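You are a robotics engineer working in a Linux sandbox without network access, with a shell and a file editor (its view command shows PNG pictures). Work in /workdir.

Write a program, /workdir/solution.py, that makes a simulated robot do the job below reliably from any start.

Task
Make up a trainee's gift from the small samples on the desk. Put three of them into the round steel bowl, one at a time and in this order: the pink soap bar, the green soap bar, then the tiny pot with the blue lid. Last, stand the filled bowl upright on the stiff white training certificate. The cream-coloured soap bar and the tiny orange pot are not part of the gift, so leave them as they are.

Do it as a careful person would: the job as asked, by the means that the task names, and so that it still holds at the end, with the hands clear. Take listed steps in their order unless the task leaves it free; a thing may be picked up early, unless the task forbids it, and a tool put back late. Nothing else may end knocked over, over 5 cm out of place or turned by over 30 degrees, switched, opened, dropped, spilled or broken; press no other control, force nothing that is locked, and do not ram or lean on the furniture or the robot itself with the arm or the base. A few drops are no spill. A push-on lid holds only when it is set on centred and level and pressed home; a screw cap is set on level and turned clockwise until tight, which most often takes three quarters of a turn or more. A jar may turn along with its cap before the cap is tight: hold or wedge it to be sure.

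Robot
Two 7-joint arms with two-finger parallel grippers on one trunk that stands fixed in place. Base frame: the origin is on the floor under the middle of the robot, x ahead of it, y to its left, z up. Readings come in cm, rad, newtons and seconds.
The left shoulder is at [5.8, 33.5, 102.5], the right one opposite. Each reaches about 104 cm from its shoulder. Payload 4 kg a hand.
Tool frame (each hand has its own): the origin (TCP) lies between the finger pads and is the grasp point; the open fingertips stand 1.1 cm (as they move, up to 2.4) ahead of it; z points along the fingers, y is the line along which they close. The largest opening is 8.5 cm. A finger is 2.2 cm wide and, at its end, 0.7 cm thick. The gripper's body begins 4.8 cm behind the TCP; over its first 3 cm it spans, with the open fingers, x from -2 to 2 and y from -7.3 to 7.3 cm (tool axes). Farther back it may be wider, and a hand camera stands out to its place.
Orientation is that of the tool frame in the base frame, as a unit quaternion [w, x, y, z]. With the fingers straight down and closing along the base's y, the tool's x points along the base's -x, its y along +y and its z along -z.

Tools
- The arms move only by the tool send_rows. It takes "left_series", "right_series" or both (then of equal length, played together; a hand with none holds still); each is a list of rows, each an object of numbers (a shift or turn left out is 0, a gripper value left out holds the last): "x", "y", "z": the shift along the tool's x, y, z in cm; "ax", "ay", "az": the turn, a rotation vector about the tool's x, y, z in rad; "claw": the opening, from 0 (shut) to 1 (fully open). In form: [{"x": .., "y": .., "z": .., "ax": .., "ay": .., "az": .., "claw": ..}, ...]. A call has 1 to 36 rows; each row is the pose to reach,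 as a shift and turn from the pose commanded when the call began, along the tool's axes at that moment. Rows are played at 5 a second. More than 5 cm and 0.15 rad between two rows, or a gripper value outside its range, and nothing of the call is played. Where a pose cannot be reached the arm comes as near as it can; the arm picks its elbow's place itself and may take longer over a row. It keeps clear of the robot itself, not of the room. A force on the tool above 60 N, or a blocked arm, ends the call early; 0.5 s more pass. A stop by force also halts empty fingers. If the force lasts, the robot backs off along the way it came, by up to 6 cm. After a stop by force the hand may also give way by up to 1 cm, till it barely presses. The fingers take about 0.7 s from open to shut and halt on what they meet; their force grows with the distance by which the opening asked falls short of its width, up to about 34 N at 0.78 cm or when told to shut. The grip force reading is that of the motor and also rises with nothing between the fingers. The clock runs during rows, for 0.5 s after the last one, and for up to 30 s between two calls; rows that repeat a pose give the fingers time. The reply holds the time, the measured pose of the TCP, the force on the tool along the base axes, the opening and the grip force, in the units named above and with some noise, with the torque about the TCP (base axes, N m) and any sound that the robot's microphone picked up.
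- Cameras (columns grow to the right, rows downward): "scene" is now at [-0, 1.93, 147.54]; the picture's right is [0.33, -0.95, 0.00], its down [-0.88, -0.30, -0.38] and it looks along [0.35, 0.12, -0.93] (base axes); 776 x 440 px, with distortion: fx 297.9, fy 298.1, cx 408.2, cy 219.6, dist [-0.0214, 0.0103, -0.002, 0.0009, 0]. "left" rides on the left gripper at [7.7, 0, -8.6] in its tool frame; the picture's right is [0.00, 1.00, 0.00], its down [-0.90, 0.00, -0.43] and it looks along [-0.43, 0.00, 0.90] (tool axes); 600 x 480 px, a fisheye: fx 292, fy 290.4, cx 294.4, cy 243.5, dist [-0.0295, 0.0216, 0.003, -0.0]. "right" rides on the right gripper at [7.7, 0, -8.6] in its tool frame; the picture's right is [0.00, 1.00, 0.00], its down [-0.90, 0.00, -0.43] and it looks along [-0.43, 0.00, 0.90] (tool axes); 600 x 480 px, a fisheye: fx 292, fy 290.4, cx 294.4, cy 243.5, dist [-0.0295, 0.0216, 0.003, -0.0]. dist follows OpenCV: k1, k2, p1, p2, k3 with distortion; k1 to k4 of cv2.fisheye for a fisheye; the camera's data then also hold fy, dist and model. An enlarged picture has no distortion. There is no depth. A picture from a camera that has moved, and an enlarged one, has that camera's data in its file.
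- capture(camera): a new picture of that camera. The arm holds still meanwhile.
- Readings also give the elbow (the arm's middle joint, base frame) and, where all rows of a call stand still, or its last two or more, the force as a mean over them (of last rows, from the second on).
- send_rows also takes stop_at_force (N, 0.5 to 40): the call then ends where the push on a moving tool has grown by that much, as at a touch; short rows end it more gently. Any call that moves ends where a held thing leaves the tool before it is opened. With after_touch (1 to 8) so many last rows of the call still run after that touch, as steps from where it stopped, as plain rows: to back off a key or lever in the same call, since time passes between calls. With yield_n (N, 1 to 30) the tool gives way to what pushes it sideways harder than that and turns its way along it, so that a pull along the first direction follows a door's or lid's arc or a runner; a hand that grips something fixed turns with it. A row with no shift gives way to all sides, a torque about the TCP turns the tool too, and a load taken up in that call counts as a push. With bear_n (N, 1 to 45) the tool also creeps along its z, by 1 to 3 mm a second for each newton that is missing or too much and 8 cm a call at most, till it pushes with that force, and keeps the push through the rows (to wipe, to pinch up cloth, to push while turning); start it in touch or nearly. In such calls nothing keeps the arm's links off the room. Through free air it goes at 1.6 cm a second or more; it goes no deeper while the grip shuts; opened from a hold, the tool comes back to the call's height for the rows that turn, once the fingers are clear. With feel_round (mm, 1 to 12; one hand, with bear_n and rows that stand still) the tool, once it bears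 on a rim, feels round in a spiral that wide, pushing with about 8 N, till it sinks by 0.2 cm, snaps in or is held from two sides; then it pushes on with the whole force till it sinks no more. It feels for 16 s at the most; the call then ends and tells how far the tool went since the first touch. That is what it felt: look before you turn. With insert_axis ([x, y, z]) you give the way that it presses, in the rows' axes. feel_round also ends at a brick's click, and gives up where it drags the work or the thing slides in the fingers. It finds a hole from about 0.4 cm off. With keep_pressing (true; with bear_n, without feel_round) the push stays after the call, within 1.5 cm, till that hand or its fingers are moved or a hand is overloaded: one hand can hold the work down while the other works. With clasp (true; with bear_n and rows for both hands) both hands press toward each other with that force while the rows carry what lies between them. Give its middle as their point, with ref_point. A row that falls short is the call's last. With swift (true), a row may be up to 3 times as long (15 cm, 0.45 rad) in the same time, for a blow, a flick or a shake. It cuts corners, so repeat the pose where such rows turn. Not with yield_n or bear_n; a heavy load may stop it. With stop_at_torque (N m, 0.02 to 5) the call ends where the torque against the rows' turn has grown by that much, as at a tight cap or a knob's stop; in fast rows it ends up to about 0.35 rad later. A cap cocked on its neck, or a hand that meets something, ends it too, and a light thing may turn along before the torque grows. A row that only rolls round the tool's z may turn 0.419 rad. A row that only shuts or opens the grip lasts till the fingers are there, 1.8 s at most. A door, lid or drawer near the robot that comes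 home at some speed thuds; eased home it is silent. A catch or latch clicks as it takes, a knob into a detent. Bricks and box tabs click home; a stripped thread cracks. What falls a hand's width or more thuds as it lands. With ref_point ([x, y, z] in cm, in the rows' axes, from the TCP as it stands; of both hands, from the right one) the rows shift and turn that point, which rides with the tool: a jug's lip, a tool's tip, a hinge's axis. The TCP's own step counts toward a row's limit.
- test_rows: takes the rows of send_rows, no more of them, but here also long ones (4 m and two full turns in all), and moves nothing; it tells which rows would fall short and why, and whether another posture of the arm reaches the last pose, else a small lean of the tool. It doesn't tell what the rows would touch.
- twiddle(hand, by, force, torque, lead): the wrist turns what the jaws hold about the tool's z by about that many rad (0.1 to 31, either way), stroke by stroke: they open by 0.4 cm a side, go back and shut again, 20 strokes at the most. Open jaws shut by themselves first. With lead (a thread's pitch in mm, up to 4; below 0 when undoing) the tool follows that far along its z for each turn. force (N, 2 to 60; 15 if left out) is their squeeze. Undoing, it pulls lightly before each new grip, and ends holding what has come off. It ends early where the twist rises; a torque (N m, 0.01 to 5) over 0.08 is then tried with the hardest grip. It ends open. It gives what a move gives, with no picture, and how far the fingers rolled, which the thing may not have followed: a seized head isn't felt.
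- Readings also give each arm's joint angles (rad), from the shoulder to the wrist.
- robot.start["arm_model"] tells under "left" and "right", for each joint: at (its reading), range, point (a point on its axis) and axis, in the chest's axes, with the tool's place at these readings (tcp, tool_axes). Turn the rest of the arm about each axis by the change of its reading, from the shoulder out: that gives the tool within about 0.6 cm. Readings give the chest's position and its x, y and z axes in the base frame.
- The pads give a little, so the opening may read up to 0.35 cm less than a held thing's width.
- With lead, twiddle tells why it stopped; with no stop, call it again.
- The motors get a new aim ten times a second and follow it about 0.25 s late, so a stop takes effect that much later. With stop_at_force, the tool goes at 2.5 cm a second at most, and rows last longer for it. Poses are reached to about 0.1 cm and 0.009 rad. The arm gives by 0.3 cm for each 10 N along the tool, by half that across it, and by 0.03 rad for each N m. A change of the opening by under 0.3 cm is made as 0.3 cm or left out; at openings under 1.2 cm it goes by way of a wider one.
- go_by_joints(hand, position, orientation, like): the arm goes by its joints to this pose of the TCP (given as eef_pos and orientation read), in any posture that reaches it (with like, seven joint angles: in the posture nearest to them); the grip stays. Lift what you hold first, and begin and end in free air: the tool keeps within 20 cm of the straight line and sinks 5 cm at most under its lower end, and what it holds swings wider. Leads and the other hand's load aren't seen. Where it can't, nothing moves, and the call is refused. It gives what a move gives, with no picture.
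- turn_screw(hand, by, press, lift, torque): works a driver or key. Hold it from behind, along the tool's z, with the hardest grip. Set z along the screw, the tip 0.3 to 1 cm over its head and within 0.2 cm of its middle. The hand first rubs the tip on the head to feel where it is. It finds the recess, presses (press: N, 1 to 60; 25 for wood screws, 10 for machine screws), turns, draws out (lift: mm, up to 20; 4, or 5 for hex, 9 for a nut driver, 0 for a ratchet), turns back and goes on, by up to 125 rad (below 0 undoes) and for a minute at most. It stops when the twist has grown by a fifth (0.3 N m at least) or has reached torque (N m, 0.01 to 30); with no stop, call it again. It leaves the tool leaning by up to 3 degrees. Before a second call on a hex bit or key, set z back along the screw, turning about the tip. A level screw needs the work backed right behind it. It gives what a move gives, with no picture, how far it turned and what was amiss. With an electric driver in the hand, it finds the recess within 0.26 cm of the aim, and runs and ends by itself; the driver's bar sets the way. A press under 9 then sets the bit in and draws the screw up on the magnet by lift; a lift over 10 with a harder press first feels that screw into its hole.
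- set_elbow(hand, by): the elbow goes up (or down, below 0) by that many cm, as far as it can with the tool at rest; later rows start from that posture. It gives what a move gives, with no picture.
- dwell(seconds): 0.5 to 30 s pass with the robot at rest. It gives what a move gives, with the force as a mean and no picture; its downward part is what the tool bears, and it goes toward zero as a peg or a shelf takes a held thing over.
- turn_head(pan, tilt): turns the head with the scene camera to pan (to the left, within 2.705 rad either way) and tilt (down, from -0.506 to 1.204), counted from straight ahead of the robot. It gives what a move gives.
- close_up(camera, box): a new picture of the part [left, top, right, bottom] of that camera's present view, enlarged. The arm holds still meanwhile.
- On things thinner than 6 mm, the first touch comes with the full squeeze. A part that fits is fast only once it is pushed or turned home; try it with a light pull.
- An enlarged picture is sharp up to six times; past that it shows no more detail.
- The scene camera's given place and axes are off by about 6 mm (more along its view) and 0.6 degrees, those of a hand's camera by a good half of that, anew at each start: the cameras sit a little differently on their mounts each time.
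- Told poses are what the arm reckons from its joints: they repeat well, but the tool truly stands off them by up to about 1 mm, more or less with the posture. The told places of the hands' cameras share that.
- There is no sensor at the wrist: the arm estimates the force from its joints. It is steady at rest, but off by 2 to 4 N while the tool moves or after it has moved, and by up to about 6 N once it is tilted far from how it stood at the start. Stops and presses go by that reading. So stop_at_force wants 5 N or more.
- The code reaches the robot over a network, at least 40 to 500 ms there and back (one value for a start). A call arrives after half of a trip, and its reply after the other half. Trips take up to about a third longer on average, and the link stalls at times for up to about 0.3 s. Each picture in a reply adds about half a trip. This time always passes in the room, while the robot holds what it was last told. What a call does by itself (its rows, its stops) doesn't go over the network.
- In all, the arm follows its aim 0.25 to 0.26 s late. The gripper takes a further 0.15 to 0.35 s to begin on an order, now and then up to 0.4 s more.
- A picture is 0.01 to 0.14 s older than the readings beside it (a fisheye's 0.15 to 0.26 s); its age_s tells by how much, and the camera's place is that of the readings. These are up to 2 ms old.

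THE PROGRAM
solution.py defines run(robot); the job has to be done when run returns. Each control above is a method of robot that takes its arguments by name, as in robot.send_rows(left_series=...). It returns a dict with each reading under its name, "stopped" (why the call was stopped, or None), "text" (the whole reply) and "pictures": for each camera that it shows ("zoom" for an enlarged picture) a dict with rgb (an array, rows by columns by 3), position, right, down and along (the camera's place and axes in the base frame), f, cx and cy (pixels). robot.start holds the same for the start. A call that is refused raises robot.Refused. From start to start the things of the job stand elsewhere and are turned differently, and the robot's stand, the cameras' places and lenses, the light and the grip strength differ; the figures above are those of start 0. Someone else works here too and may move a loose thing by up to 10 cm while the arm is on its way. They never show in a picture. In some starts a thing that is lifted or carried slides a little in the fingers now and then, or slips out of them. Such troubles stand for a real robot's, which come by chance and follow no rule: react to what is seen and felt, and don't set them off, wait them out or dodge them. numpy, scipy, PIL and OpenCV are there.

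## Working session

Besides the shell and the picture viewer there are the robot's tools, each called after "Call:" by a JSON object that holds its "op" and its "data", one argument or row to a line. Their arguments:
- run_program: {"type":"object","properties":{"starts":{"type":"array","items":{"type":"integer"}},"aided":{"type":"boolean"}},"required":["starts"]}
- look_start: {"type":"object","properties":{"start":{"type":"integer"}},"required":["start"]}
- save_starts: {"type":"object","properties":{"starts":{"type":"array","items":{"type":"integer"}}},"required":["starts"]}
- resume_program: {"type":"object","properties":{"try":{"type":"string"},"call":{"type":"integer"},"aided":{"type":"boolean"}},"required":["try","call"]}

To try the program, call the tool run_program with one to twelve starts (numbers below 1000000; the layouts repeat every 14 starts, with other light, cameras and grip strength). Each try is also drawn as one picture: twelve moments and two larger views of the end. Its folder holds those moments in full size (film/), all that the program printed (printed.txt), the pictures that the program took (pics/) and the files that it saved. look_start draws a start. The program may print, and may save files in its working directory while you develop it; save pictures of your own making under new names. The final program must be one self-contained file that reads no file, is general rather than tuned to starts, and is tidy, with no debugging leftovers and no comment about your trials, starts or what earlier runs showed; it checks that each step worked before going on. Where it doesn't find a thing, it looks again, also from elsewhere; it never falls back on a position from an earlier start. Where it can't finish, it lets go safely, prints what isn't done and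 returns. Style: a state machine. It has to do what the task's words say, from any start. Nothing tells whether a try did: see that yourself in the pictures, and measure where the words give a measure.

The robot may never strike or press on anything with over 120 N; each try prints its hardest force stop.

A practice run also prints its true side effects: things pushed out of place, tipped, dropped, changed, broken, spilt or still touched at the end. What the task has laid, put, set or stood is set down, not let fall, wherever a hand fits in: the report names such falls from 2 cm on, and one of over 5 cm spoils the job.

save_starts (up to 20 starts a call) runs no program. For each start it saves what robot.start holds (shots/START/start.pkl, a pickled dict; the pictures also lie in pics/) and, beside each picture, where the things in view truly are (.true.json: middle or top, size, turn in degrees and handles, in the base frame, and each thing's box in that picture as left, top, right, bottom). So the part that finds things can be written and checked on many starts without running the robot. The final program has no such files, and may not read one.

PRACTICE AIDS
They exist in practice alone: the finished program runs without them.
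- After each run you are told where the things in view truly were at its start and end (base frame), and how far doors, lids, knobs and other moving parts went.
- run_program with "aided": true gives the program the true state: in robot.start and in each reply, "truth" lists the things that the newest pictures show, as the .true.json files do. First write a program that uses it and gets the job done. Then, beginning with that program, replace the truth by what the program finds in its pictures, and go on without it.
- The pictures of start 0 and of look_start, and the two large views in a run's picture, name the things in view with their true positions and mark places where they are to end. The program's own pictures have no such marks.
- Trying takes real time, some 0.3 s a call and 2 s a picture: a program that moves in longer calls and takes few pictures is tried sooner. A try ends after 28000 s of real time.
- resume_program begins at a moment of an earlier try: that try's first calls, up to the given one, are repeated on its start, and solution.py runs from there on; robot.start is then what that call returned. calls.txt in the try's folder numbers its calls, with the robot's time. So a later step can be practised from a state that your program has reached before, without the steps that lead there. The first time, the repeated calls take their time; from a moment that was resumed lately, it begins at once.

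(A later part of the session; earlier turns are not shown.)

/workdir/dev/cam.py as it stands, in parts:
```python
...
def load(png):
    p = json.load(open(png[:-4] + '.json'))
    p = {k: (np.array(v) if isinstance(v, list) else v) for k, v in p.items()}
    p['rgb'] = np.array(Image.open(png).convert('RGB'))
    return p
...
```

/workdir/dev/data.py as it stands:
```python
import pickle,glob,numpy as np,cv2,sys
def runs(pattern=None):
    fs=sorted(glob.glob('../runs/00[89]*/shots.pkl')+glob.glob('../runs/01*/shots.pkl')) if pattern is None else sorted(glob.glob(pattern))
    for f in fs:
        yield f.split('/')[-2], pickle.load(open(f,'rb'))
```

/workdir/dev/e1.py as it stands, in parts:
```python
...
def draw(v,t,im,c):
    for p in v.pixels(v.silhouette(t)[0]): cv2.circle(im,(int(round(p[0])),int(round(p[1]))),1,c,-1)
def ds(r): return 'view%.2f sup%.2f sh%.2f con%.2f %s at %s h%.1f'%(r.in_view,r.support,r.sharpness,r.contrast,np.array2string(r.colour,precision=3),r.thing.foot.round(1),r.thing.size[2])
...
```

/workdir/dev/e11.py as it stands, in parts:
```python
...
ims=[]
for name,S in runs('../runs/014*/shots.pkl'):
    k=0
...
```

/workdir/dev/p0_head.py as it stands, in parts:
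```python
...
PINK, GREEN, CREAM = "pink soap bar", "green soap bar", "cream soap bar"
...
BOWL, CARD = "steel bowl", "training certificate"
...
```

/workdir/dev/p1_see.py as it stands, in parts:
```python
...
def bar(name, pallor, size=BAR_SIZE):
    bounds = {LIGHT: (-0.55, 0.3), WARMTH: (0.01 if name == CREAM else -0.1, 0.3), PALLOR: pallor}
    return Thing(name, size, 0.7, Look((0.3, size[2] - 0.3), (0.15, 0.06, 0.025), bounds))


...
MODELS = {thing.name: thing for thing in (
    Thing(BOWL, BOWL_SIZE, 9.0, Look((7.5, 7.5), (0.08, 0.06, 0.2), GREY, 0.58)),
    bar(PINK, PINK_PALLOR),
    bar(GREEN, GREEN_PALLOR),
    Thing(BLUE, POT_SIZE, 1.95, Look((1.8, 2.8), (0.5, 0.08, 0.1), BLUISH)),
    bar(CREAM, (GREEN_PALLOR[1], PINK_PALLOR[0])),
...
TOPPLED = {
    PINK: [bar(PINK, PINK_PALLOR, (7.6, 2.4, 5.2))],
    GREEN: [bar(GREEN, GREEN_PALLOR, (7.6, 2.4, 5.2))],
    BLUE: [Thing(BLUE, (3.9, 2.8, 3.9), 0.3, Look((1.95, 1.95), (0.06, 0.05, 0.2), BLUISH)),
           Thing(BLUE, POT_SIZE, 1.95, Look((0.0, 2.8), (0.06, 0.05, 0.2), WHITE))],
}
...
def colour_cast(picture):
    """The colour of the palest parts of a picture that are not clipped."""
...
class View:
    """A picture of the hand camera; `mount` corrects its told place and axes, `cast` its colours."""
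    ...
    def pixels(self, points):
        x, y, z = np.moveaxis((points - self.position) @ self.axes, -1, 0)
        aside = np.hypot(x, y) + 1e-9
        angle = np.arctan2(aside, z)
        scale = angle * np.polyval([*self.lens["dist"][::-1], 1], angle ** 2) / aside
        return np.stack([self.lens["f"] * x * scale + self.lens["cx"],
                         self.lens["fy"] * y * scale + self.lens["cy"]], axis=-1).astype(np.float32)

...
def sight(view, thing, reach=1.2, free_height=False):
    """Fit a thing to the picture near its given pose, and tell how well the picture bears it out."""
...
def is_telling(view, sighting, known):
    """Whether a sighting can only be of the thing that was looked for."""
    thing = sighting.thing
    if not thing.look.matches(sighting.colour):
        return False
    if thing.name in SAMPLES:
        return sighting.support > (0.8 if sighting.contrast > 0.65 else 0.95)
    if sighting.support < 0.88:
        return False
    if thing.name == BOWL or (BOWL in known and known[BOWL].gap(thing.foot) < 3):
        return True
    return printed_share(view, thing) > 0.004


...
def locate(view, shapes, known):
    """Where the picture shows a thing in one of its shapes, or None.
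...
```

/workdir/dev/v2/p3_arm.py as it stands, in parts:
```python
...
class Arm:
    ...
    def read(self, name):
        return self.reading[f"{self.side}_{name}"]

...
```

```bash
cd /workdir/dev; cat p4_job.py p5_dev.py p6_drop.py
```

```text
# ---------------------------------------------------------------- the job

HOME = np.array([57.0, 16.0, 108.0])
HOME_JOINTS = (0.25, 0.4, 0.0, 1.25, 0.0, 1.5, -0.3)
PARKING = np.array([36.0, -42.0, 114.0])
SEARCH_SPOTS = ((62, 16), (36, 10), (62, -10), (62, 42), (38, 38), (76, 0), (76, 30))
SAFE_Z = 87.0
HOVER = 10.0
MOST_TROUBLES = 6


class Job:
    """The state machine. A state is a method that returns the next state, or raises Trouble."""

    def __init__(self, robot):
        self.robot = robot
        self.arm = Arm(robot, "left")
        self.mount = np.zeros(6)
        self.casts = []                     # the colour cast of each picture
        self.things = {}                    # where each thing was last seen or put
        self.seen = []                      # names of the things in the newest picture
        self.doubted = {}                   # places that a look from close by did not bear out
        self.target = None                  # name of the thing to move
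        self.grip = None                    # how it is taken up
        self.held = None                    # the thing in the fingers, as it lay at that grip
        self.carry_z = None                 # the height of the hand that carries it
        self.release = self.landing = None  # how it is set down, and where it then lies
        self.placed = set()
        self.fallen = set()
        self.shunned = defaultdict(list)    # yaws of grips that did not work
        self.troubles = Counter()
        self.resume = self.prepare

    def run(self):
        state = self.prepare
        while state is not None:
            try:
                state = state()
            except (Trouble, self.robot.Refused) as trouble:
                print(f"{state.__name__}: {trouble}")
                self.troubles[self.target] += 1
                if state == self.give_up:
                    return
                state = self.recover if self.troubles[self.target] <= MOST_TROUBLES else self.give_up

    # states

    def prepare(self):
        """Park the right arm out of the way and bring the left one over the desk."""
        right, mirror = Arm(self.robot, "right"), [1, -1, 1]
        right.set_opening(FULL_OPENING)
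        swing = bearing(right.place * mirror) - bearing(PARKING * mirror)
        stopped = right.move(PARKING, right.attitude + [swing, 0, 0])
        if stopped and right.place[1] > -25:
            raise Trouble(f"the right arm is in the way: {stopped}")
        self.arm.take_posture(HOME, HOME_JOINTS)
        self.resume = self.calibrate
        return self.calibrate

    def calibrate(self):
        """See the same things from three sides, which tells how the camera sits on its mount."""
        views = [self.look()]
        if BOWL not in self.things:
            self.find(BOWL)
        views += [self.look_at(self.things[BOWL].crown, 22, swing) for swing in (1.4, -1.4)]
        self.mount = fit_mount(views, self.things.values())
        self.resume = self.review
        return self.review

    def review(self):
        """Check how the last step came out, and choose the next thing to move."""
        self.find(BOWL)
        if self.target in GIFT and self.target not in self.seen:
            self.search(self.target)
        for name in GIFT:
            if not self.is_in_bowl(name):
                self.placed.discard(name)
            if name not in self.placed:
                self.target = name
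                if not self.is_in_bowl(name) or self.plan_grip() is not None:
                    return self.approach
                self.placed.add(name)
        self.target = BOWL
        if not self.search(CARD) and CARD not in self.things:
            raise Trouble(f"the {CARD} is nowhere to be seen")
        if BOWL in self.placed and self.bowl_offset() < 2.0:
            return self.finish
        return self.approach

    def approach(self):
        """Hover over the target until it is seen to lie where the grip was planned."""
        if self.target not in self.things:
            self.find(self.target)
        for _ in range(4):
            expected = self.things[self.target]
            self.hover()
            self.look()
            if self.target not in self.seen:
                self.find(self.target)
            if apart(expected, self.things[self.target]) < 0.7:
                self.hover()
                return self.grasp
        raise Trouble(f"the {self.target} does not stay in one place")

    def grasp(self):
        """Go down round the target, make sure that it is there, and shut the fingers on it."""
        grip = self.grip
        self.shunned[self.target].append(grip.attitude[0])
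        self.go(grip.place, grip.attitude, speed=0.6, touch=8)
        if not self.has_stayed(self.target):
            raise Trouble(f"the {self.target} is not between the fingers")
        self.arm.set_opening(0)
        if not -0.3 < self.arm.width - grip.width < 0.3 + 1.5 * abs(grip.attitude[1]):
            raise Trouble(f"the fingers have not caught the {self.target} well")
        self.shunned[self.target].pop()
        self.held = centred(self.things[self.target], grip)
        return self.carry_bowl if self.target == BOWL else self.carry_sample

    def carry_sample(self):
        """Bring the sample over a free spot in the bowl, and make sure that the bowl is still there."""
        self.carry_z = self.grip.place[2] + HOVER + 0.5
        self.go([*self.grip.place[:2], self.carry_z], speed=2.0)
        for _ in range(4):
            contents = [other for other in self.contents() if other.name != self.target]
            plan = plan_release(self.held, self.grip, self.things[BOWL], contents, self.target != GIFT[-1])
            if plan is None:
                raise Trouble(f"there is no room for the {self.target} in the bowl")
            self.release, self.landing = plan
            self.go(self.release.place + (HOVER - 0.5) * UP, self.release.attitude, speed=2.5)
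            if self.has_stayed(BOWL):
                return self.set_down
            self.find(BOWL)
        raise Trouble(f"the {BOWL} does not stay in one place")

    def carry_bowl(self):
        """Bring the bowl over the certificate's middle, just clear of what lies on the way."""
        self.landing = replace(self.held, foot=self.things[CARD].crown)
        self.release = replace(self.grip, place=self.grip.place + self.landing.foot - self.held.foot)
        way = np.linspace(self.held.foot, self.landing.foot, 30)
        passed = [other.top for other in self.things.values() if other.name in SAMPLES
                  and not self.is_in_bowl(other.name) and other.gap(way).min() < BOWL_SIZE[0] / 2 + 0.3]
        lift = max([top + 2.5 for top in passed] + [self.things[CARD].top + 4.3]) - self.held.foot[2]
        self.carry_z = self.grip.place[2] + lift
        self.go([*self.grip.place[:2], self.carry_z], speed=1.0)
        if measure_sag(self.take_view(), replace(self.held, foot=self.held.foot + lift * UP)) > 2.0:
            raise Trouble(f"the {BOWL} has slid down in the fingers")
        self.go([*self.release.place[:2], self.carry_z], speed=1.5)
        return self.set_down

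    def set_down(self):
        """Lower the held thing until it rests at the planned height, then let go and rise."""
        if not self.lower(self.release):
            raise Trouble(f"something is in the way under the {self.target}")
        self.let_go(self.release.opening, self.landing)
        self.placed.add(self.target)
        return self.review

    def recover(self):
        """Put back what is held, clear the desk and start the step anew."""
        self.put_back()
        self.arm.take_posture(HOME, HOME_JOINTS)
        return self.resume

    def finish(self):
        self.go(HOME, np.zeros(3))
        print("The gift is made up and stands on the certificate.")

    def give_up(self):
        undone = [f"the {name} is not in the bowl" for name in GIFT if not self.is_in_bowl(name)]
        print("Not done: " + "; ".join(undone + [f"the bowl is not known to stand on the {CARD}"]) + ".")
        self.put_back()
        self.go(HOME, np.zeros(3))

    # what is where

    def is_in_bowl(self, name):
        return name in self.things and BOWL in self.things and self.things[BOWL].gap(self.things[name].foot) < 0

    def contents(self):
        return [self.things[name] for name in SAMPLES if self.is_in_bowl(name)]

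    def bowl_offset(self):
        return np.linalg.norm((self.things[BOWL].foot - self.things[CARD].foot)[:2])

    def note(self, thing):
        """Record where a thing is; what lies in the bowl moves with the bowl."""
        if thing.name == BOWL:
            for other in self.contents():
                self.things[other.name] = replace(other, foot=other.foot + thing.foot - self.things[BOWL].foot)
        self.things[thing.name] = thing

    # looking

    def take_view(self):
        """A new picture, without the parts that the hand and its load cover."""
        picture = self.robot.capture(camera="left")["pictures"]["left"]
        self.casts.append(colour_cast(picture))
        view = View(picture, self.mount, np.median(self.casts, axis=0))
        parts = list(zip(hand_parts(self.arm.width), (6, 6, 1)))
        if self.held is not None and self.target != BOWL:
            load = np.vstack([self.held.outline(-1.0), self.held.outline(self.held.size[2] + 0.5)])
            parts.append(((load - self.grip.place) @ tool_axes(self.grip.attitude), 9))
        for part, margin in parts:
            view.hide(self.arm.place + part @ self.arm.axes.T, margin)
        return view

    def look(self):
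        """Take a picture and note where it shows things."""
        view, self.seen = self.take_view(), []
        for name, model in MODELS.items():
            if self.held is not None and name == self.target:
                continue
            view.bowl = None if name == BOWL else self.things.get(BOWL)
            toppled = TOPPLED.get(name, []) if name in self.fallen else []
            thing = locate(view, [model, *toppled], self.things)
            if thing is None:
                continue
            doubles = [other.name for other in self.things.values() if other.name != name
                       and {name, other.name} <= set(SAMPLES) and apart(thing, other) < 2.0]
            if not any(double in self.seen for double in doubles):
                for double in doubles:
                    del self.things[double]
                self.note(thing)
                self.seen.append(name)
        view.bowl = None
        return view

    def look_at(self, spot, distance, swing=0.0):
        self.rise()
        pose = plan_look(spot, distance, swing)
        if pose is not None:
            self.go(*pose, opening=FULL_OPENING if self.held is None else None)
        return self.look()

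    def search(self, name):
        """Look for a thing: from over its last place, from round about there, then all over the desk."""
        stands = []
        if name in self.things:
            spot, distance = self.things[name].crown, 36 if name == CARD else 26
            stands += [(spot, distance, 0.0), (spot, distance + 8, 1.3)]
            stands += [(spot + turn_z(heading) @ [10, 0, 0], distance + 4, 0.0) for heading in (2.1, 0, -2.1)]
        stands += [(np.array([x, y, DESK_Z]), 38, 0.0) for x, y in SEARCH_SPOTS]
        for stand in stands:
            self.look_at(*stand)
            if name in self.seen:
                return True
        return False

    def find(self, name):
        if not self.search(name):
            raise Trouble(f"the {name} is nowhere to be seen")

    def has_stayed(self, name):
        """Check from close by that a thing is at its place, unless it was found there after a like doubt."""
        thing, doubted = self.things[name], self.doubted.pop(name, None)
        if doubted is not None and apart(thing, doubted) < 0.7:
            return True
        view = self.take_view()
        view.bowl = None if name == BOWL else self.things[BOWL]
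        again = sight(view, thing)
        if again.support > 0.65 and apart(again.thing, thing) < 0.7 and not is_another_bar(again):
            return True
        self.doubted[name] = thing
        return False

    # moving

    def go(self, place, attitude=None, opening=None, speed=3.0, touch=None):
        stopped = self.arm.move(place, attitude, opening, speed, touch)
        self.check_hold(stopped)
        if stopped:
            raise Trouble(stopped)

    def check_hold(self, stopped):
        """If the load has slipped out, it is taken to lie under the hand until it is seen."""
        if self.held is not None and (self.arm.width < self.grip.width / 3 or "left the tool" in str(stopped)):
            foot = self.held.foot + self.arm.place - self.grip.place
            self.note(replace(self.held, foot=np.array([*foot[:2], DESK_Z])))
            self.held = None
            self.fallen.add(self.target)
            raise Trouble(f"the {self.target} has slipped out of the fingers")

    def rise(self):
        if self.arm.place[2] < SAFE_Z - 1:
            self.go([*self.arm.place[:2], max(SAFE_Z, self.arm.place[2] + 8)], speed=1.5)

    def plan_grip(self):
        thing, shunned = self.things[self.target], self.shunned[self.target]
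        obstacles = [Wall(other) if other.name == BOWL and self.is_in_bowl(self.target) else other
                     for other in self.things.values() if other is not thing and other.top > thing.foot[2] + 0.6]
        if self.target == BOWL:
            return plan_rim_grip(thing, self.things[CARD], obstacles, shunned)
        return plan_pick(thing, obstacles, shunned)

    def hover(self):
        self.grip = self.plan_grip()
        if self.grip is None:
            raise Trouble(f"there is no room for the hand at the {self.target}")
        self.go(self.grip.place + HOVER * UP, self.grip.attitude, self.grip.opening)

    def lower(self, grip):
        """Lower the held thing till it bears on something; an early touch has to come twice.

        Tells whether the hand is then as low as the grip, but for what the thing may have slid.
        """
        height = np.inf
        for _ in range(4):
            self.check_hold(self.arm.move(grip.place - 1.0 * UP, grip.attitude, speed=0.4, touch=6))
            before, height = height, self.arm.place[2] - grip.place[2]
            if height < 1.0 or height > before - 0.3:
                break
        return height < (3.5 if self.target == BOWL else 2.0)

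    def let_go(self, opening, lying):
        self.arm.set_opening(opening)
        self.held = None
        self.note(lying)
        self.rise()

    def put_back(self):
        """Empty the hand, setting its load down where it was taken up, and rise clear of the desk."""
        if self.held is None:
            if self.grip is not None and self.arm.width < self.grip.opening - 0.5:
                self.arm.set_opening(self.grip.opening)
            self.rise()
            return
        self.go([*self.arm.place[:2], self.carry_z], speed=1.5)
        self.go([*self.grip.place[:2], self.carry_z], self.grip.attitude, speed=1.5)
        self.lower(self.grip)
        self.let_go(self.grip.opening, self.held)


def run(robot):
    Job(robot).run()


# ---- development logging
import pickle, functools
LOG = open('log.txt', 'w'); SHOTS = []
np.set_printoptions(precision=2, suppress=True, linewidth=200)
def log(*a): print(*a, file=LOG, flush=True)
def d(t): return '%s(%.1f %.1f %.1f %.0f)' % (t.name.replace('pot with the ', '')[:5] + ('' if t.look is MODELS[t.name].look else '*%.1f' % t.size[2]), *t.foot, np.degrees(wrap(t.yaw, np.pi)))
def hook(cls, name, after):
    old = getattr(cls, name)
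    @functools.wraps(old)
    def new(self, *a, **k):
        r = old(self, *a, **k); after(self, r, a, k); return r
    setattr(cls, name, new)
def state(name):
    old = getattr(Job, name)
    @functools.wraps(old)
    def new(self):
        log('==', name, self.target, 't=%.0f' % self.arm.reading['time'])
        try: return old(self)
        except Trouble as e: log('TROUBLE', e); raise
    setattr(Job, name, new)
for n in 'prepare calibrate review approach grasp carry_sample carry_bowl set_down recover finish give_up'.split(): state(n)
hook(Arm, 'move', lambda s, r, a, k: log('  move', s.place.round(1), s.attitude.round(2), 'off', (s.place - a[0]).round(1), 'w', s.width, (r or '')[:70]))
hook(Arm, 'set_opening', lambda s, r, a, k: log('  opening', a[0], s.width))
def shot(s, v, a, k):
    SHOTS.append(dict(pic=v.lens, place=s.arm.place, axes=s.arm.axes, width=s.arm.width, mount=s.mount, clear=v.clear.copy(), target=s.target,
                      things={n: dict(foot=t.foot, yaw=t.yaw, size=t.size) for n, t in s.things.items()}, held=s.held is not None)); log('  pic', len(SHOTS) - 1)
hook(Job, 'take_view', shot)
hook(Job, 'look', lambda s, r, a, k: log('  seen', *[d(s.things[n]) for n in s.seen]))
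hook(Job, 'calibrate', lambda s, r, a, k: log('  mount', s.mount[:3], s.mount[3:] * 57.3))
hook(Job, 'carry_sample', lambda s, r, a, k: log('  landing', d(s.landing)))
_sight = sight; LAST = []
def sight(*a, **k):
    LAST[:] = [_sight(*a, **k)]; return LAST[0]
hook(Job, 'has_stayed', lambda s, r, a, k: log('  stayed', r, a[0], 'view %.2f sup %.2f' % (LAST[0].in_view, LAST[0].support), LAST[0].thing.foot - s.things[a[0]].foot))
_sag = measure_sag
def measure_sag(*a):
    r = _sag(*a); log('  sag %.2f' % r); return r
def run(robot):
    job = Job(robot)
    try: job.run()
    finally:
        log('END', *[d(t) for t in job.things.values()]); pickle.dump(SHOTS, open('shots.pkl', 'wb'))

RNG = None
class Drops(Job):
    """Practice only: lets samples fall near the rim and records how they come to lie."""
    count = Counter()
    def truth(self, name):
        r = self.robot.capture(camera='left'); kind = 'soap' if 'soap' in name else 'pot'
        ts = [t for t in r['truth'] if kind in t['name']]
        others = [o for o in self.things.values() if o.name != name and o.name in SAMPLES] 
        ts = [t for t in ts if all(np.linalg.norm(np.array(t['centre']) - o.foot - o.size[2] / 2 * UP) > 1.8 for o in others)]
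        return ts
    def carry_sample(self):
        self.carry_z = self.grip.place[2] + HOVER + 0.5
        self.go([*self.grip.place[:2], self.carry_z], speed=2.0)
        bowl = self.things[BOWL]; n = self.target
        a = RNG.uniform(-2.2, -0.9); u = np.array([np.cos(a), np.sin(a), 0])
        r = 8.8 + (RNG.uniform(-1.2, 4.0) if n != BLUE else RNG.uniform(-0.8, 2.5))
        spot = bowl.foot * [1, 1, 0] + r * u + self.carry_z * UP
        att = np.array([RNG.uniform(-1.5, 0.7), RNG.choice([0, 0.1, -0.2, 0.25]), self.grip.attitude[2]])
        self.go(spot + 6 * u, att)
        d_ = self.arm.axes.T @ -u
        rows = [dict(x=float(d_[0] * k), y=float(d_[1] * k), z=float(d_[2] * k)) for k in (2, 4, 6, 8, 8)]
        rows[1]['claw'] = min(1.0, (self.grip.width + 1.0) / 8.5)
        self.arm.play(rows); self.robot.dwell(seconds=2)
        self.note(replace(self.held, foot=np.array([*spot[:2], DESK_Z]))); self.held = None
        self.look_at(spot * [1, 1, 0] + 77 * UP, 30); ts = self.truth(n)
        self.count[n] += 1
        log('DROP', n, 'r %.1f' % r, [(t['centre'], 'rad %.1f' % np.linalg.norm(np.array(t['centre'][:2]) - bowl.foot[:2]), t['tilt'], t['yaw']) for t in ts], n in self.seen)
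        odd = not ts or ts[0]['tilt'] not in ((0, 1, 2, 178, 179, 180) if n != BLUE else (0, 1, 2))
        if odd and ts:
            c = np.array(ts[0]['centre'])
            SHOTS[-1]['odd'] = (n, ts[0])
            for st in [(c, 20, 0.0), (c + [0, -7, 0], 22, 1.3), (c + [-7, 3, 0], 26, -1.3)]:
                self.look_at(*st); SHOTS[-1]['odd'] = (n, ts[0])
        if odd or self.count[n] >= 4 or n not in self.seen or self.plan_grip() is None:
            if ts: self.things[n] = replace(self.things[n], foot=np.array([*ts[0]['centre'][:2], ts[0]['centre'][2] - 1.3]))
            if n == BLUE: return None
            self.target = GIFT[GIFT.index(n) + 1]
        return self.approach
    def recover(self):
        self.put_back(); self.look_at(self.things[self.target].crown, 26)
        return self.approach if self.troubles[self.target] < 3 else None

def run(robot):
    global RNG
    RNG = np.random.default_rng(int(abs(robot.start['left_eef_pos'][0]) * 100))
    job = Drops(robot)
    try: job.run()
    finally: pickle.dump(SHOTS, open('shots.pkl', 'wb'))
```

```bash
cd /workdir/dev; cat e1.py e6.py e7.py rep.py; ls ../runs
```

```text
from data import *
import time,json
np.set_printoptions(precision=2,suppress=True,linewidth=200)
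exec(open('p0_head.py').read()+open('p1_see.py').read())
cv2.setNumThreads(1)
M=json.load(open('mounts.json'))
def true_thing(n,t): return replace(MODELS[n],foot=np.array([*t['centre'][:2],t['foot_top_z'][0]]),yaw=np.radians(t['yaw']))
def draw(v,t,im,c):
    for p in v.pixels(v.silhouette(t)[0]): cv2.circle(im,(int(round(p[0])),int(round(p[1]))),1,c,-1)
def ds(r): return 'view%.2f sup%.2f sh%.2f con%.2f %s at %s h%.1f'%(r.in_view,r.support,r.sharpness,r.contrast,np.array2string(r.colour,precision=3),r.thing.foot.round(1),r.thing.size[2])
def frames(f):
    """(run, index, view, things, shot) for each hand picture of a run, aided or not"""
    name,S=next(runs(f)); casts=[]
    for i,s in enumerate(S):
        if s['pic']['model']!='fisheye': continue
        casts.append(colour_cast(s['pic'])); cast=np.median(casts,0)
        if 'truth' in s:
            v=View(s['pic'],np.array(M[name]),cast); K={n:true_thing(n,t) for n,t in s['truth'].items()}
            for part,m in zip(hand_parts(s['width']),(6,6,1)): v.hide(part@s['axes'].T+s['place'],m)
            if PINK in K and K[PINK].foot[2]>75.6 and K[GREEN].foot[2]>75.6 and s['held'] in (None,BOWL):
                a=[v.sample(K[n].crown[None,None],True)[0][0,0,2] for n in(PINK,GREEN)]
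                if a[0]<a[1]-0.06: K[PINK],K[GREEN]=replace(K[PINK],foot=K[GREEN].foot,yaw=K[GREEN].yaw),replace(K[GREEN],foot=K[PINK].foot,yaw=K[PINK].yaw)
            if s['held'] and s['held']!=BOWL and s['width']>3:
                h=K[s['held']]; v.hide(np.vstack([h.outline(-0.5),h.outline(h.size[2]+0.5)]),9)
            s['heldname']=s['held']
        else:
            v=View(s['pic'],S[max(i,3)]['mount'],cast); v.clear=s['clear'].copy()
            nxt=S[min(max(i+1,5),len(S)-1)]['things']
            K={n:replace(MODELS[n],foot=t['foot'],yaw=t['yaw']) for n,t in nxt.items()}; s['heldname']=s['target'] if s['held'] else None
        v.bowl=K.get(BOWL); yield name,i,v,K,s
def frame(run,i): return next(x for x in frames('../runs/%s/shots.pkl'%run) if x[1]==i)[2:]
# global search (nothing known but bowl and card) on every picture
from e1 import *
from multiprocessing import Pool
def one(f):
    rows=[]
    for name,i,v,K,s in frames(f):
        if s['heldname'] or s['place'][2]<85: continue
        for n in sys.argv[1:] and [m for m in MODELS if any(a in m for a in sys.argv[1:])] or MODELS:
            v.bowl=None if n==BOWL else K.get(BOWL)
            t0=time.time(); f=locate(v,[MODELS[n]],{m:K[m] for m in (BOWL,CARD) if m!=n and m in K}); dt=time.time()-t0
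            ref=sight(v,K[n]) if n in K else None
            rows.append(dict(run=name,i=i,n=n,err=f and (apart(f,K[n]) if n in K else 99),found=f and ds(sight(v,f,.2)),ref=ref and ds(ref),whole=ref and is_whole(v,replace(ref,support=1.)) and ref.support>.6,sup=ref and ref.support,col=ref and ref.colour,dt=dt))
    return rows
if __name__=='__main__':
    fs=sorted(glob.glob('../runs/00[89]*/shots.pkl')+glob.glob('../runs/01[03]*/shots.pkl'))
    with Pool(2) as p: R=sum(p.map(one,fs,1),[])
    pickle.dump(R,open('cands.pkl','wb'))
import pickle,numpy as np
np.set_printoptions(precision=3,suppress=True,linewidth=200)
R=pickle.load(open('cands.pkl','rb'))
for n in sorted({r['n'] for r in R}):
    Q=[r for r in R if r['n']==n]; ok=[r for r in Q if r['found'] and r['err']<0.7]; W=[r for r in Q if r['whole'] and r['col'].any()]
    miss=[r for r in Q if not r['found'] and r['whole']]
    print('==',n,'ok',len(ok),'miss',len(miss),'err',np.percentile([r['err'] for r in ok],[50,95]),'dt %.2f'%np.mean([r['dt'] for r in Q]),*[c+str(np.percentile([r['col'][k] for r in W],[0,100])) for k,c in enumerate('LWTP')])
    for r in Q:
        if r['found'] and r['err']>=0.7: print('  WRONG',r['run'][2:],r['i'],'err %.1f'%r['err'],r['found'])
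    for r in miss[:0 if 'cert' in n else 7]: print('  miss',r['run'][2:],r['i'],r['ref'])
import sys,glob,re
for f in sorted(sum([glob.glob('/workdir/runs/%s*/log.txt'%p) for p in sys.argv[1:]],[])):
    L=open(f).read().split('\n'); name=f.split('/')[-2]
    pics=sum(l.startswith('  pic') for l in L)
    print(name,'pics',pics,[l.strip() for l in L if l.startswith('  mount')],[l.strip() for l in L if l.startswith('  sag')])
    st=[re.search(r'(True|False) (\w\w).*view (\S+) sup (\S+)',l).groups() for l in L if l.startswith('  stayed')]
    print('    stayed',' '.join('%s%s %s/%s'%('' if a=='True' else 'NO-',b,c[1:] if c<'1' else 1,d[1:] if d<'1' else 1) for a,b,c,d in st))
    cur=None; hs=[]
    for l in L:
        if l.startswith('=='): cur=l.split()[1]
        elif cur=='set_down' and l.startswith('  move') and re.search(r'w (\S+) stopped',l): hs.append('%.1f'%(float(re.search(r'off \[(.*?)\]',l).group(1).split()[2])-1))
        if l.startswith('TROUBLE'): print('    ',cur,l[:110])
    print('    touch',*hs)
002_start0
003_start0
004_start0
005_start1
006_start1
008_start1
009_start0
009_start2
009_start3
009_start4
009_start5
009_start6
009_start7
010_start10
010_start11
010_start12
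010_start13
010_start8
010_start9
011_start0
012_start0
013_start14
013_start15
013_start16
013_start17
014_start18
014_start19
014_start20
014_start21
```

```bash
cd /workdir/dev; python3 e7.py | cut -c1-200
```

```text
== cream soap bar ok 101 miss 6 err [0.037 0.11 ] dt 0.23 L[-0.408 -0.007] W[0.092 0.201] T[-0.042 -0.015] P[-0.019  0.018]
  WRONG 9_start0 18 err 54.0 view0.76 sup0.90 sh0.51 con0.74 [-0.323  0.019  0.009  0.013] at [35.4 -5.4 75.5] h2.4
  WRONG 0_start9 29 err 41.2 view0.76 sup0.92 sh0.56 con0.89 [-0.465  0.013 -0.011 -0.009] at [40.7  8.8 75.5] h2.4
  miss 3_start16 0 view1.00 sup1.00 sh0.67 con0.00 [0. 0. 0. 0.] at [57.1 48.8 75. ] h2.4
  miss 3_start16 11 view1.00 sup1.00 sh0.70 con0.00 [0. 0. 0. 0.] at [57.  48.9 75. ] h2.4
  miss 3_start16 17 view1.00 sup1.00 sh0.68 con0.00 [0. 0. 0. 0.] at [57.1 48.9 75. ] h2.4
  miss 3_start17 6 view1.00 sup1.00 sh0.70 con0.00 [0. 0. 0. 0.] at [61.9 49.1 75. ] h2.4
  miss 3_start17 24 view1.00 sup1.00 sh0.66 con0.00 [0. 0. 0. 0.] at [61.9 49.  75. ] h2.4
  miss 3_start17 29 view1.00 sup1.00 sh0.69 con0.00 [0. 0. 0. 0.] at [61.9 49.1 75. ] h2.4
== green soap bar ok 135 miss 6 err [0.075 0.205] dt 0.23 L[-0.721  0.011] W[0.056 0.226] T[-0.115 -0.057] P[-0.092 -0.03 ]
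  WRONG 3_start15 17 err 2.1 view0.74 sup0.94 sh0.80 con1.00 [-0.42   0.104 -0.061 -0.042] at [60.7 23.7 75.8] h2.4
  WRONG 3_start17 18 err 2.4 view1.00 sup1.00 sh0.69 con1.00 [-0.056  0.111 -0.115 -0.095] at [62.5 32.  75.8] h2.4
  WRONG 3_start17 22 err 2.4 view1.00 sup1.00 sh0.69 con1.00 [-0.022  0.099 -0.086 -0.069] at [62.7 32.1 75.8] h2.4
  WRONG 3_start17 23 err 2.5 view0.95 sup0.88 sh0.74 con0.99 [-0.358  0.153 -0.082 -0.055] at [63.2 32.4 75.8] h2.4
  WRONG 3_start17 24 err 2.8 view1.00 sup0.92 sh0.66 con1.00 [-0.025  0.092 -0.082 -0.065] at [62.9 30.6 75.8] h2.4
  WRONG 3_start17 27 err 2.4 view1.00 sup0.99 sh0.68 con1.00 [-0.019  0.095 -0.084 -0.067] at [58.5 27.4 75.8] h2.4
  WRONG 3_start17 28 err 2.8 view0.88 sup0.92 sh0.76 con1.00 [-0.28   0.146 -0.111 -0.085] at [59.6 28.3 75.8] h2.4
  WRONG 3_start17 29 err 2.9 view1.00 sup0.96 sh0.69 con1.00 [-0.072  0.109 -0.113 -0.093] at [57.7 25.9 75.8] h2.4
  WRONG 3_start17 32 err 2.4 view1.00 sup1.00 sh0.70 con1.00 [-0.044  0.098 -0.089 -0.071] at [40.5 16.5 76.4] h2.4
  WRONG 3_start17 33 err 2.4 view1.00 sup1.00 sh0.74 con1.00 [-0.058  0.1   -0.09  -0.072] at [40.4 16.5 76.4] h2.4
  miss 8_start1 1 view1.00 sup1.00 sh0.71 con0.00 [0. 0. 0. 0.] at [73.   3.9 75. ] h2.4
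  miss 8_start1 5 view1.00 sup1.00 sh0.71 con0.00 [0. 0. 0. 0.] at [73.   3.9 75. ] h2.4
  miss 3_start15 8 view0.66 sup1.00 sh0.70 con1.00 [-0.165  0.1   -0.077 -0.059] at [73.2  4.  75. ] h2.4
  miss 3_start15 9 view1.00 sup1.00 sh0.69 con0.08 [0. 0. 0. 0.] at [73.2  3.9 75. ] h2.4
  miss 3_start16 0 view1.00 sup1.00 sh0.64 con0.00 [0. 0. 0. 0.] at [68.1  9.  75. ] h2.4
  miss 3_start16 16 view0.69 sup1.00 sh0.81 con1.00 [-0.721  0.226 -0.089 -0.048] at [51.5 25.3 75.8] h2.4
== orange pot ok 53 miss 6 err [0.053 0.353] dt 0.09 L[-0.64  -0.139] W[0.157 0.592] T[0.021 0.137] P[0.082 0.221]
  WRONG 3_start17 0 err 1.1 view1.00 sup1.00 sh0.76 con1.00 [-0.394  0.515  0.117  0.21 ] at [75.9 31.1 75. ] h2.8
  WRONG 3_start17 1 err 1.0 view1.00 sup1.00 sh0.76 con1.00 [-0.62   0.494  0.114  0.203] at [76. 31. 75.] h2.8
  WRONG 3_start17 2 err 1.2 view1.00 sup1.00 sh0.75 con1.00 [-0.343  0.452  0.128  0.209] at [75.9 31.1 75. ] h2.8
  miss 9_start5 9 view1.00 sup1.00 sh0.74 con0.00 [0. 0. 0. 0.] at [76.1 31.  75. ] h2.8
  miss 0_start11 15 view0.76 sup1.00 sh0.69 con0.00 [0. 0. 0. 0.] at [75.9 31.  75. ] h2.8
  miss 3_start14 17 view1.00 sup1.00 sh0.68 con0.00 [0. 0. 0. 0.] at [70.8 26.  75. ] h2.8
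  miss 3_start15 18 view1.00 sup1.00 sh0.66 con0.00 [0. 0. 0. 0.] at [76.2 26.  75. ] h2.8
  miss 3_start16 0 view1.00 sup1.00 sh0.76 con1.00 [-0.341  0.335  0.021  0.082] at [70.9 30.9 75. ] h2.8
  miss 3_start16 12 view1.00 sup1.00 sh0.77 con1.00 [-0.331  0.311  0.039  0.095] at [71.2 30.9 75. ] h2.8
== pink soap bar ok 140 miss 16 err [0.072 0.192] dt 0.23 L[-1.079 -0.035] W[0.032 0.328] T[-0.081  0.085] P[-0.062  0.11 ]
  WRONG 8_start1 9 err 42.8 view1.00 sup0.80 sh0.69 con0.77 [-0.482  0.099  0.072  0.09 ] at [84.8 -5.1 75. ] h2.4
  WRONG 9_start2 5 err 39.7 view1.00 sup0.80 sh0.72 con0.89 [-0.54   0.139  0.088  0.113] at [79.6 -0.6 75. ] h2.4
  WRONG 9_start3 0 err 1.0 view1.00 sup0.85 sh0.56 con1.00 [-0.035  0.12   0.049  0.07 ] at [61.8 -2.6 75. ] h2.4
  WRONG 9_start3 5 err 41.2 view1.00 sup0.80 sh0.69 con0.69 [-0.484  0.187  0.1    0.134] at [85.  -0.5 75. ] h2.4
  WRONG 9_start5 5 err 39.5 view1.00 sup0.80 sh0.71 con0.77 [-0.39   0.098  0.071  0.089] at [84.8 -0.4 75. ] h2.4
  WRONG 9_start7 5 err 41.9 view1.00 sup0.80 sh0.72 con0.79 [-0.501  0.13   0.092  0.116] at [80.  -5.7 75. ] h2.4
  WRONG 0_start11 6 err 38.4 view1.00 sup0.80 sh0.72 con0.74 [-0.486  0.1    0.067  0.085] at [84.8 -0.2 75. ] h2.4
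  WRONG 0_start12 6 err 33.2 view1.00 sup0.82 sh0.72 con0.82 [-0.443  0.12   0.075  0.097] at [79.8 -5.6 75. ] h2.4
  WRONG 0_start8 6 err 40.9 view1.00 sup0.80 sh0.71 con0.79 [-0.482  0.119  0.073  0.095] at [84.7 -0.3 75. ] h2.4
  WRONG 0_start9 16 err 43.3 view1.00 sup0.80 sh0.72 con0.88 [-0.545  0.062  0.064  0.075] at [85.  -5.5 75. ] h2.4
  WRONG 3_start14 1 err 28.7 view1.00 sup0.79 sh0.65 con0.94 [-0.548  0.154  0.108  0.135] at [81.1 13.6 75. ] h2.4
  WRONG 3_start14 8 err 36.8 view1.00 sup0.82 sh0.75 con0.84 [-0.548  0.114  0.096  0.117] at [79.7 -5.5 75. ] h2.4
  WRONG 3_start16 8 err 40.0 view1.00 sup0.80 sh0.75 con0.81 [-0.524  0.153  0.085  0.113] at [80.  -0.6 75. ] h2.4
  WRONG 3_start17 15 err 39.9 view1.00 sup0.81 sh0.71 con0.70 [-0.51   0.117  0.076  0.097] at [84.8 -0.3 75. ] h2.4
  miss 9_start4 1 view1.00 sup0.98 sh0.64 con0.15 [0. 0. 0. 0.] at [53.  -7.5 75. ] h2.4
  miss 3_start15 0 view1.00 sup0.89 sh0.56 con0.00 [0. 0. 0. 0.] at [61.8  1.8 75. ] h2.4
  miss 3_start15 1 view0.76 sup1.00 sh0.61 con1.00 [-0.336  0.085  0.022  0.037] at [61.7  1.9 75. ] h2.4
  miss 3_start15 4 view1.00 sup0.82 sh0.54 con0.18 [0. 0. 0. 0.] at [61.8  1.8 75. ] h2.4
  miss 3_start16 0 view1.00 sup0.98 sh0.65 con0.00 [0. 0. 0. 0.] at [56.7  6.3 75. ] h2.4
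  miss 3_start16 16 view0.66 sup1.00 sh0.83 con1.00 [-1.079  0.328 -0.004  0.055] at [55.5 30.6 75.8] h2.4
  miss 3_start17 6 view0.73 sup0.77 sh0.55 con0.16 [-0.747  0.032  0.007  0.013] at [61.2 21.1 75. ] h2.4
== pot with the blue lid ok 143 miss 0 err [0.055 0.199] dt 0.10 L[-1.137 -0.095] W[-0.648 -0.077] T[0.028 0.18 ] P[-0.058  0.113]
  WRONG 3_start15 17 err 1.8 view0.86 sup0.84 sh0.60 con0.98 [-1.149 -0.197  0.063  0.028] at [63.4 26.2 75.8] h2.8
== steel bowl ok 139 miss 0 err [0.061 0.144] dt 0.09 L[-0.842 -0.295] W[-0.076  0.097] T[-0.027  0.021] P[-0.031  0.033]
== training certificate ok 83 miss 27 err [0.06  0.148] dt 0.40 L[-0.975  0.047] W[-0.054  0.093] T[-0.005  0.016] P[-0.014  0.032]
```

```bash
cd /workdir/dev; python3 - <<'E'
s=open('p1_see.py').read()
s=s.replace("WARMTH: (0.01 if name == CREAM else -0.1, 0.3)","WARMTH: (0.05 if name == CREAM else -0.1, 0.35)")
s=s.replace("return sighting.support > (0.8 if sighting.contrast > 0.65 else 0.95)","return sighting.support > (0.86 if sighting.contrast > 0.65 else 0.95)")
open('p1_see.py','w').write(s)
E
cat data.py; cat > e19.py <<'E'
from e1 import *
from PIL import Image
tiles=[]
for f in sorted(glob.glob('../runs/014*/shots.pkl')):
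    S=pickle.load(open(f,'rb')); casts=[]
    for i,s in enumerate(S):
        casts.append(colour_cast(s['pic']))
        if 'odd' not in s: continue
        n,t=s['odd']; v=View(s['pic'],s['mount'],np.median(casts,0)); v.clear=s['clear'].copy()
        K={m:replace(MODELS[m],foot=x['foot'],yaw=x['yaw']) for m,x in s['things'].items() if m!=n}; v.bowl=K[BOWL]
        t0=time.time(); r=locate(v,[MODELS[n],*TOPPLED[n]],K)
        print(f[-17:-10],i,n[:12],t['centre'],'tilt',t['tilt'],'yaw',t['yaw'],'->',r and ds(sight(v,r,.2))+' yaw %.0f'%np.degrees(r.yaw),'%.1fs'%(time.time()-t0))
        im=s['pic']['rgb'].copy()
        if r: draw(v,r,im,(255,0,0))
        p=v.pixels(np.array(t['centre'])).astype(int).clip([100,100],[500,380])
        tiles.append(im[p[1]-100:p[1]+100,p[0]-100:p[0]+100])
while len(tiles)%8: tiles.append(tiles[0]*0)
Image.fromarray(np.vstack([np.hstack(tiles[i:i+8]) for i in range(0,len(tiles),8)])).save('/tmp/odd.png')
E
export OMP_NUM_THREADS=1 OPENBLAS_NUM_THREADS=1; python3 e19.py
```

```text
import pickle,glob,numpy as np,cv2,sys
def runs(pattern=None):
    fs=sorted(glob.glob('../runs/00[89]*/shots.pkl')+glob.glob('../runs/01*/shots.pkl')) if pattern is None else sorted(glob.glob(pattern))
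    for f in fs:
        yield f.split('/')[-2], pickle.load(open(f,'rb'))
start18 6 pink soap ba [48.2, 5.0, 76.6] tilt 5 yaw 122.0 -> view1.00 sup1.00 sh0.67 con1.00 [-0.095  0.092  0.062  0.078] at [47.9  4.9 75. ] h2.4 yaw 123 0.5s
start18 7 pink soap ba [48.2, 5.0, 76.6] tilt 5 yaw 122.0 -> view1.00 sup1.00 sh0.66 con1.00 [-0.081  0.084  0.058  0.074] at [48.1  5.  75. ] h2.4 yaw 121 0.5s
start18 8 pink soap ba [48.2, 5.0, 76.6] tilt 5 yaw 122.0 -> view1.00 sup1.00 sh0.68 con1.00 [-0.111  0.089  0.062  0.078] at [48.1  5.  75. ] h2.4 yaw 120 0.6s
start18 9 pink soap ba [48.2, 5.0, 76.6] tilt 5 yaw 122.0 -> view1.00 sup1.00 sh0.69 con1.00 [-0.09   0.076  0.053  0.067] at [48.1  4.9 75. ] h2.4 yaw 122 0.5s
start18 15 green soap b [54.3, 12.9, 77.6] tilt 90 yaw -139.0 -> view1.00 sup1.00 sh0.74 con1.00 [-0.061  0.099 -0.069 -0.052] at [54.2 12.8 75. ] h5.2 yaw 41 0.5s
start18 16 green soap b [54.3, 12.9, 77.6] tilt 90 yaw -139.0 -> view1.00 sup1.00 sh0.73 con1.00 [-0.067  0.101 -0.073 -0.054] at [54.2 12.8 75. ] h5.2 yaw 41 0.5s
start18 17 green soap b [54.3, 12.9, 77.6] tilt 90 yaw -139.0 -> view1.00 sup1.00 sh0.72 con1.00 [-0.088  0.102 -0.072 -0.054] at [54.2 12.7 75. ] h5.2 yaw 40 0.5s
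start18 18 green soap b [54.3, 12.9, 77.6] tilt 90 yaw -139.0 -> view1.00 sup1.00 sh0.74 con1.00 [-0.279  0.116 -0.067 -0.046] at [54.1 12.8 75. ] h5.2 yaw 41 0.5s
start18 21 pot with the [66.1, 4.1, 77.0] tilt 90 yaw 81.0 -> view0.79 sup1.00 sh0.88 con1.00 [-0.927 -0.175  0.103  0.072] at [64.9  4.3 75. ] h3.9 yaw 113 0.4s
start18 22 pot with the [66.1, 4.1, 77.0] tilt 90 yaw 81.0 -> None 0.4s
start18 23 pot with the [66.1, 4.1, 77.0] tilt 90 yaw 81.0 -> None 0.5s
start18 24 pot with the [66.1, 4.1, 77.0] tilt 90 yaw 81.0 -> view1.00 sup1.00 sh0.88 con1.00 [-1.004 -0.188  0.103  0.069] at [64.8  4.4 75. ] h3.9 yaw 80 0.4s
start19 12 green soap b [55.0, 16.1, 77.6] tilt 90 yaw 145.0 -> view1.00 sup1.00 sh0.69 con1.00 [-0.121  0.104 -0.067 -0.049] at [55.  16.2 75. ] h5.2 yaw 144 0.5s
start19 13 green soap b [55.0, 16.1, 77.6] tilt 90 yaw 145.0 -> view1.00 sup1.00 sh0.69 con1.00 [-0.019  0.101 -0.084 -0.066] at [55.1 16.1 75. ] h5.2 yaw 145 0.5s
start19 14 green soap b [55.0, 16.1, 77.6] tilt 90 yaw 145.0 -> view1.00 sup1.00 sh0.67 con1.00 [-0.054  0.1   -0.069 -0.051] at [55.1 16.1 75. ] h5.2 yaw 145 0.5s
start19 15 green soap b [55.0, 16.1, 77.6] tilt 90 yaw 145.0 -> view1.00 sup1.00 sh0.67 con1.00 [-0.211  0.119 -0.068 -0.047] at [54.9 16.2 75. ] h5.2 yaw 145 0.5s
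start19 21 pot with the [58.3, 25.8, 77.9] tilt 90 yaw -11.0 -> view1.00 sup1.00 sh0.84 con1.00 [-0.37  -0.165  0.038  0.008] at [58.5 26.  75.8] h3.9 yaw 169 0.5s
start19 22 pot with the [58.3, 25.8, 77.9] tilt 90 yaw -11.0 -> None 0.5s
start19 23 pot with the [58.3, 25.8, 77.9] tilt 90 yaw -11.0 -> view1.00 sup0.92 sh0.75 con1.00 [-0.456 -0.121  0.025  0.003] at [58.  25.9 75.8] h2.8 yaw 0 0.5s
start19 24 pot with the [58.3, 25.8, 77.9] tilt 90 yaw -11.0 -> None 0.6s
start20 18 green soap b [60.5, 10.5, 77.6] tilt 90 yaw 169.0 -> view1.00 sup1.00 sh0.66 con1.00 [-0.373  0.133 -0.068 -0.044] at [60.5 10.4 75. ] h5.2 yaw 168 0.7s
start20 19 green soap b [60.5, 10.5, 77.6] tilt 90 yaw 169.0 -> None 0.6s
start20 20 green soap b [60.5, 10.5, 77.6] tilt 90 yaw 169.0 -> view1.00 sup1.00 sh0.69 con1.00 [-0.191  0.118 -0.075 -0.053] at [60.6 10.4 75. ] h5.2 yaw 169 0.6s
start20 21 green soap b [60.5, 10.5, 77.6] tilt 90 yaw 169.0 -> view1.00 sup1.00 sh0.70 con1.00 [-0.143  0.098 -0.073 -0.056] at [60.6 10.5 75. ] h5.2 yaw 169 0.6s
start20 28 pot with the [53.7, 25.5, 77.3] tilt 180 yaw 83.0 -> view1.00 sup1.00 sh0.88 con0.14 [-0.071  0.009 -0.014 -0.012] at [53.9 25.4 75.8] h2.8 yaw 0 0.8s
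start20 29 pot with the [53.7, 25.5, 77.3] tilt 180 yaw 83.0 -> None 0.7s
start20 30 pot with the [53.7, 25.5, 77.3] tilt 180 yaw 83.0 -> view1.00 sup1.00 sh0.88 con0.00 [0. 0. 0. 0.] at [53.9 25.3 75.8] h2.8 yaw 0 0.7s
start20 31 pot with the [53.7, 25.5, 77.3] tilt 180 yaw 83.0 -> None 0.6s
start21 39 green soap b [48.3, 16.6, 80.0] tilt 90 yaw -40.0 -> view1.00 sup1.00 sh0.76 con1.00 [-0.036  0.091 -0.07  -0.053] at [48.3 16.5 77.3] h5.2 yaw 140 0.7s
start21 40 green soap b [48.3, 16.6, 80.0] tilt 90 yaw -40.0 -> view1.00 sup1.00 sh0.75 con1.00 [-0.029  0.09  -0.063 -0.047] at [48.4 16.6 77.3] h5.2 yaw 140 0.7s
start21 41 green soap b [48.3, 16.6, 80.0] tilt 90 yaw -40.0 -> view1.00 sup1.00 sh0.76 con1.00 [-0.105  0.094 -0.065 -0.048] at [48.3 16.5 77.3] h5.2 yaw 140 0.6s
start21 42 green soap b [48.3, 16.6, 80.0] tilt 90 yaw -40.0 -> view1.00 sup1.00 sh0.75 con1.00 [-0.073  0.088 -0.065 -0.049] at [48.2 16.6 77.4] h5.2 yaw 140 0.6s
start21 45 pot with the [55.2, 13.5, 76.4] tilt 180 yaw -44.0 -> view1.00 sup1.00 sh0.77 con0.00 [-0.054  0.022 -0.015 -0.012] at [55.2 13.3 75. ] h2.8 yaw 0 0.5s
start21 46 pot with the [55.2, 13.5, 76.4] tilt 180 yaw -44.0 -> view1.00 sup1.00 sh0.73 con0.00 [-0.072  0.022 -0.015 -0.011] at [55.2 13.3 75. ] h2.8 yaw 0 0.5s
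start21 47 pot with the [55.2, 13.5, 76.4] tilt 180 yaw -44.0 -> view1.00 sup1.00 sh0.79 con0.02 [-0.087  0.02  -0.016 -0.013] at [55.1 13.2 75. ] h2.8 yaw 0 0.5s
start21 48 pot with the [55.2, 13.5, 76.4] tilt 180 yaw -44.0 -> view1.00 sup1.00 sh0.76 con0.10 [-0.046  0.009 -0.012 -0.01 ] at [55.2 13.4 75. ] h2.8 yaw 0 0.5s
```

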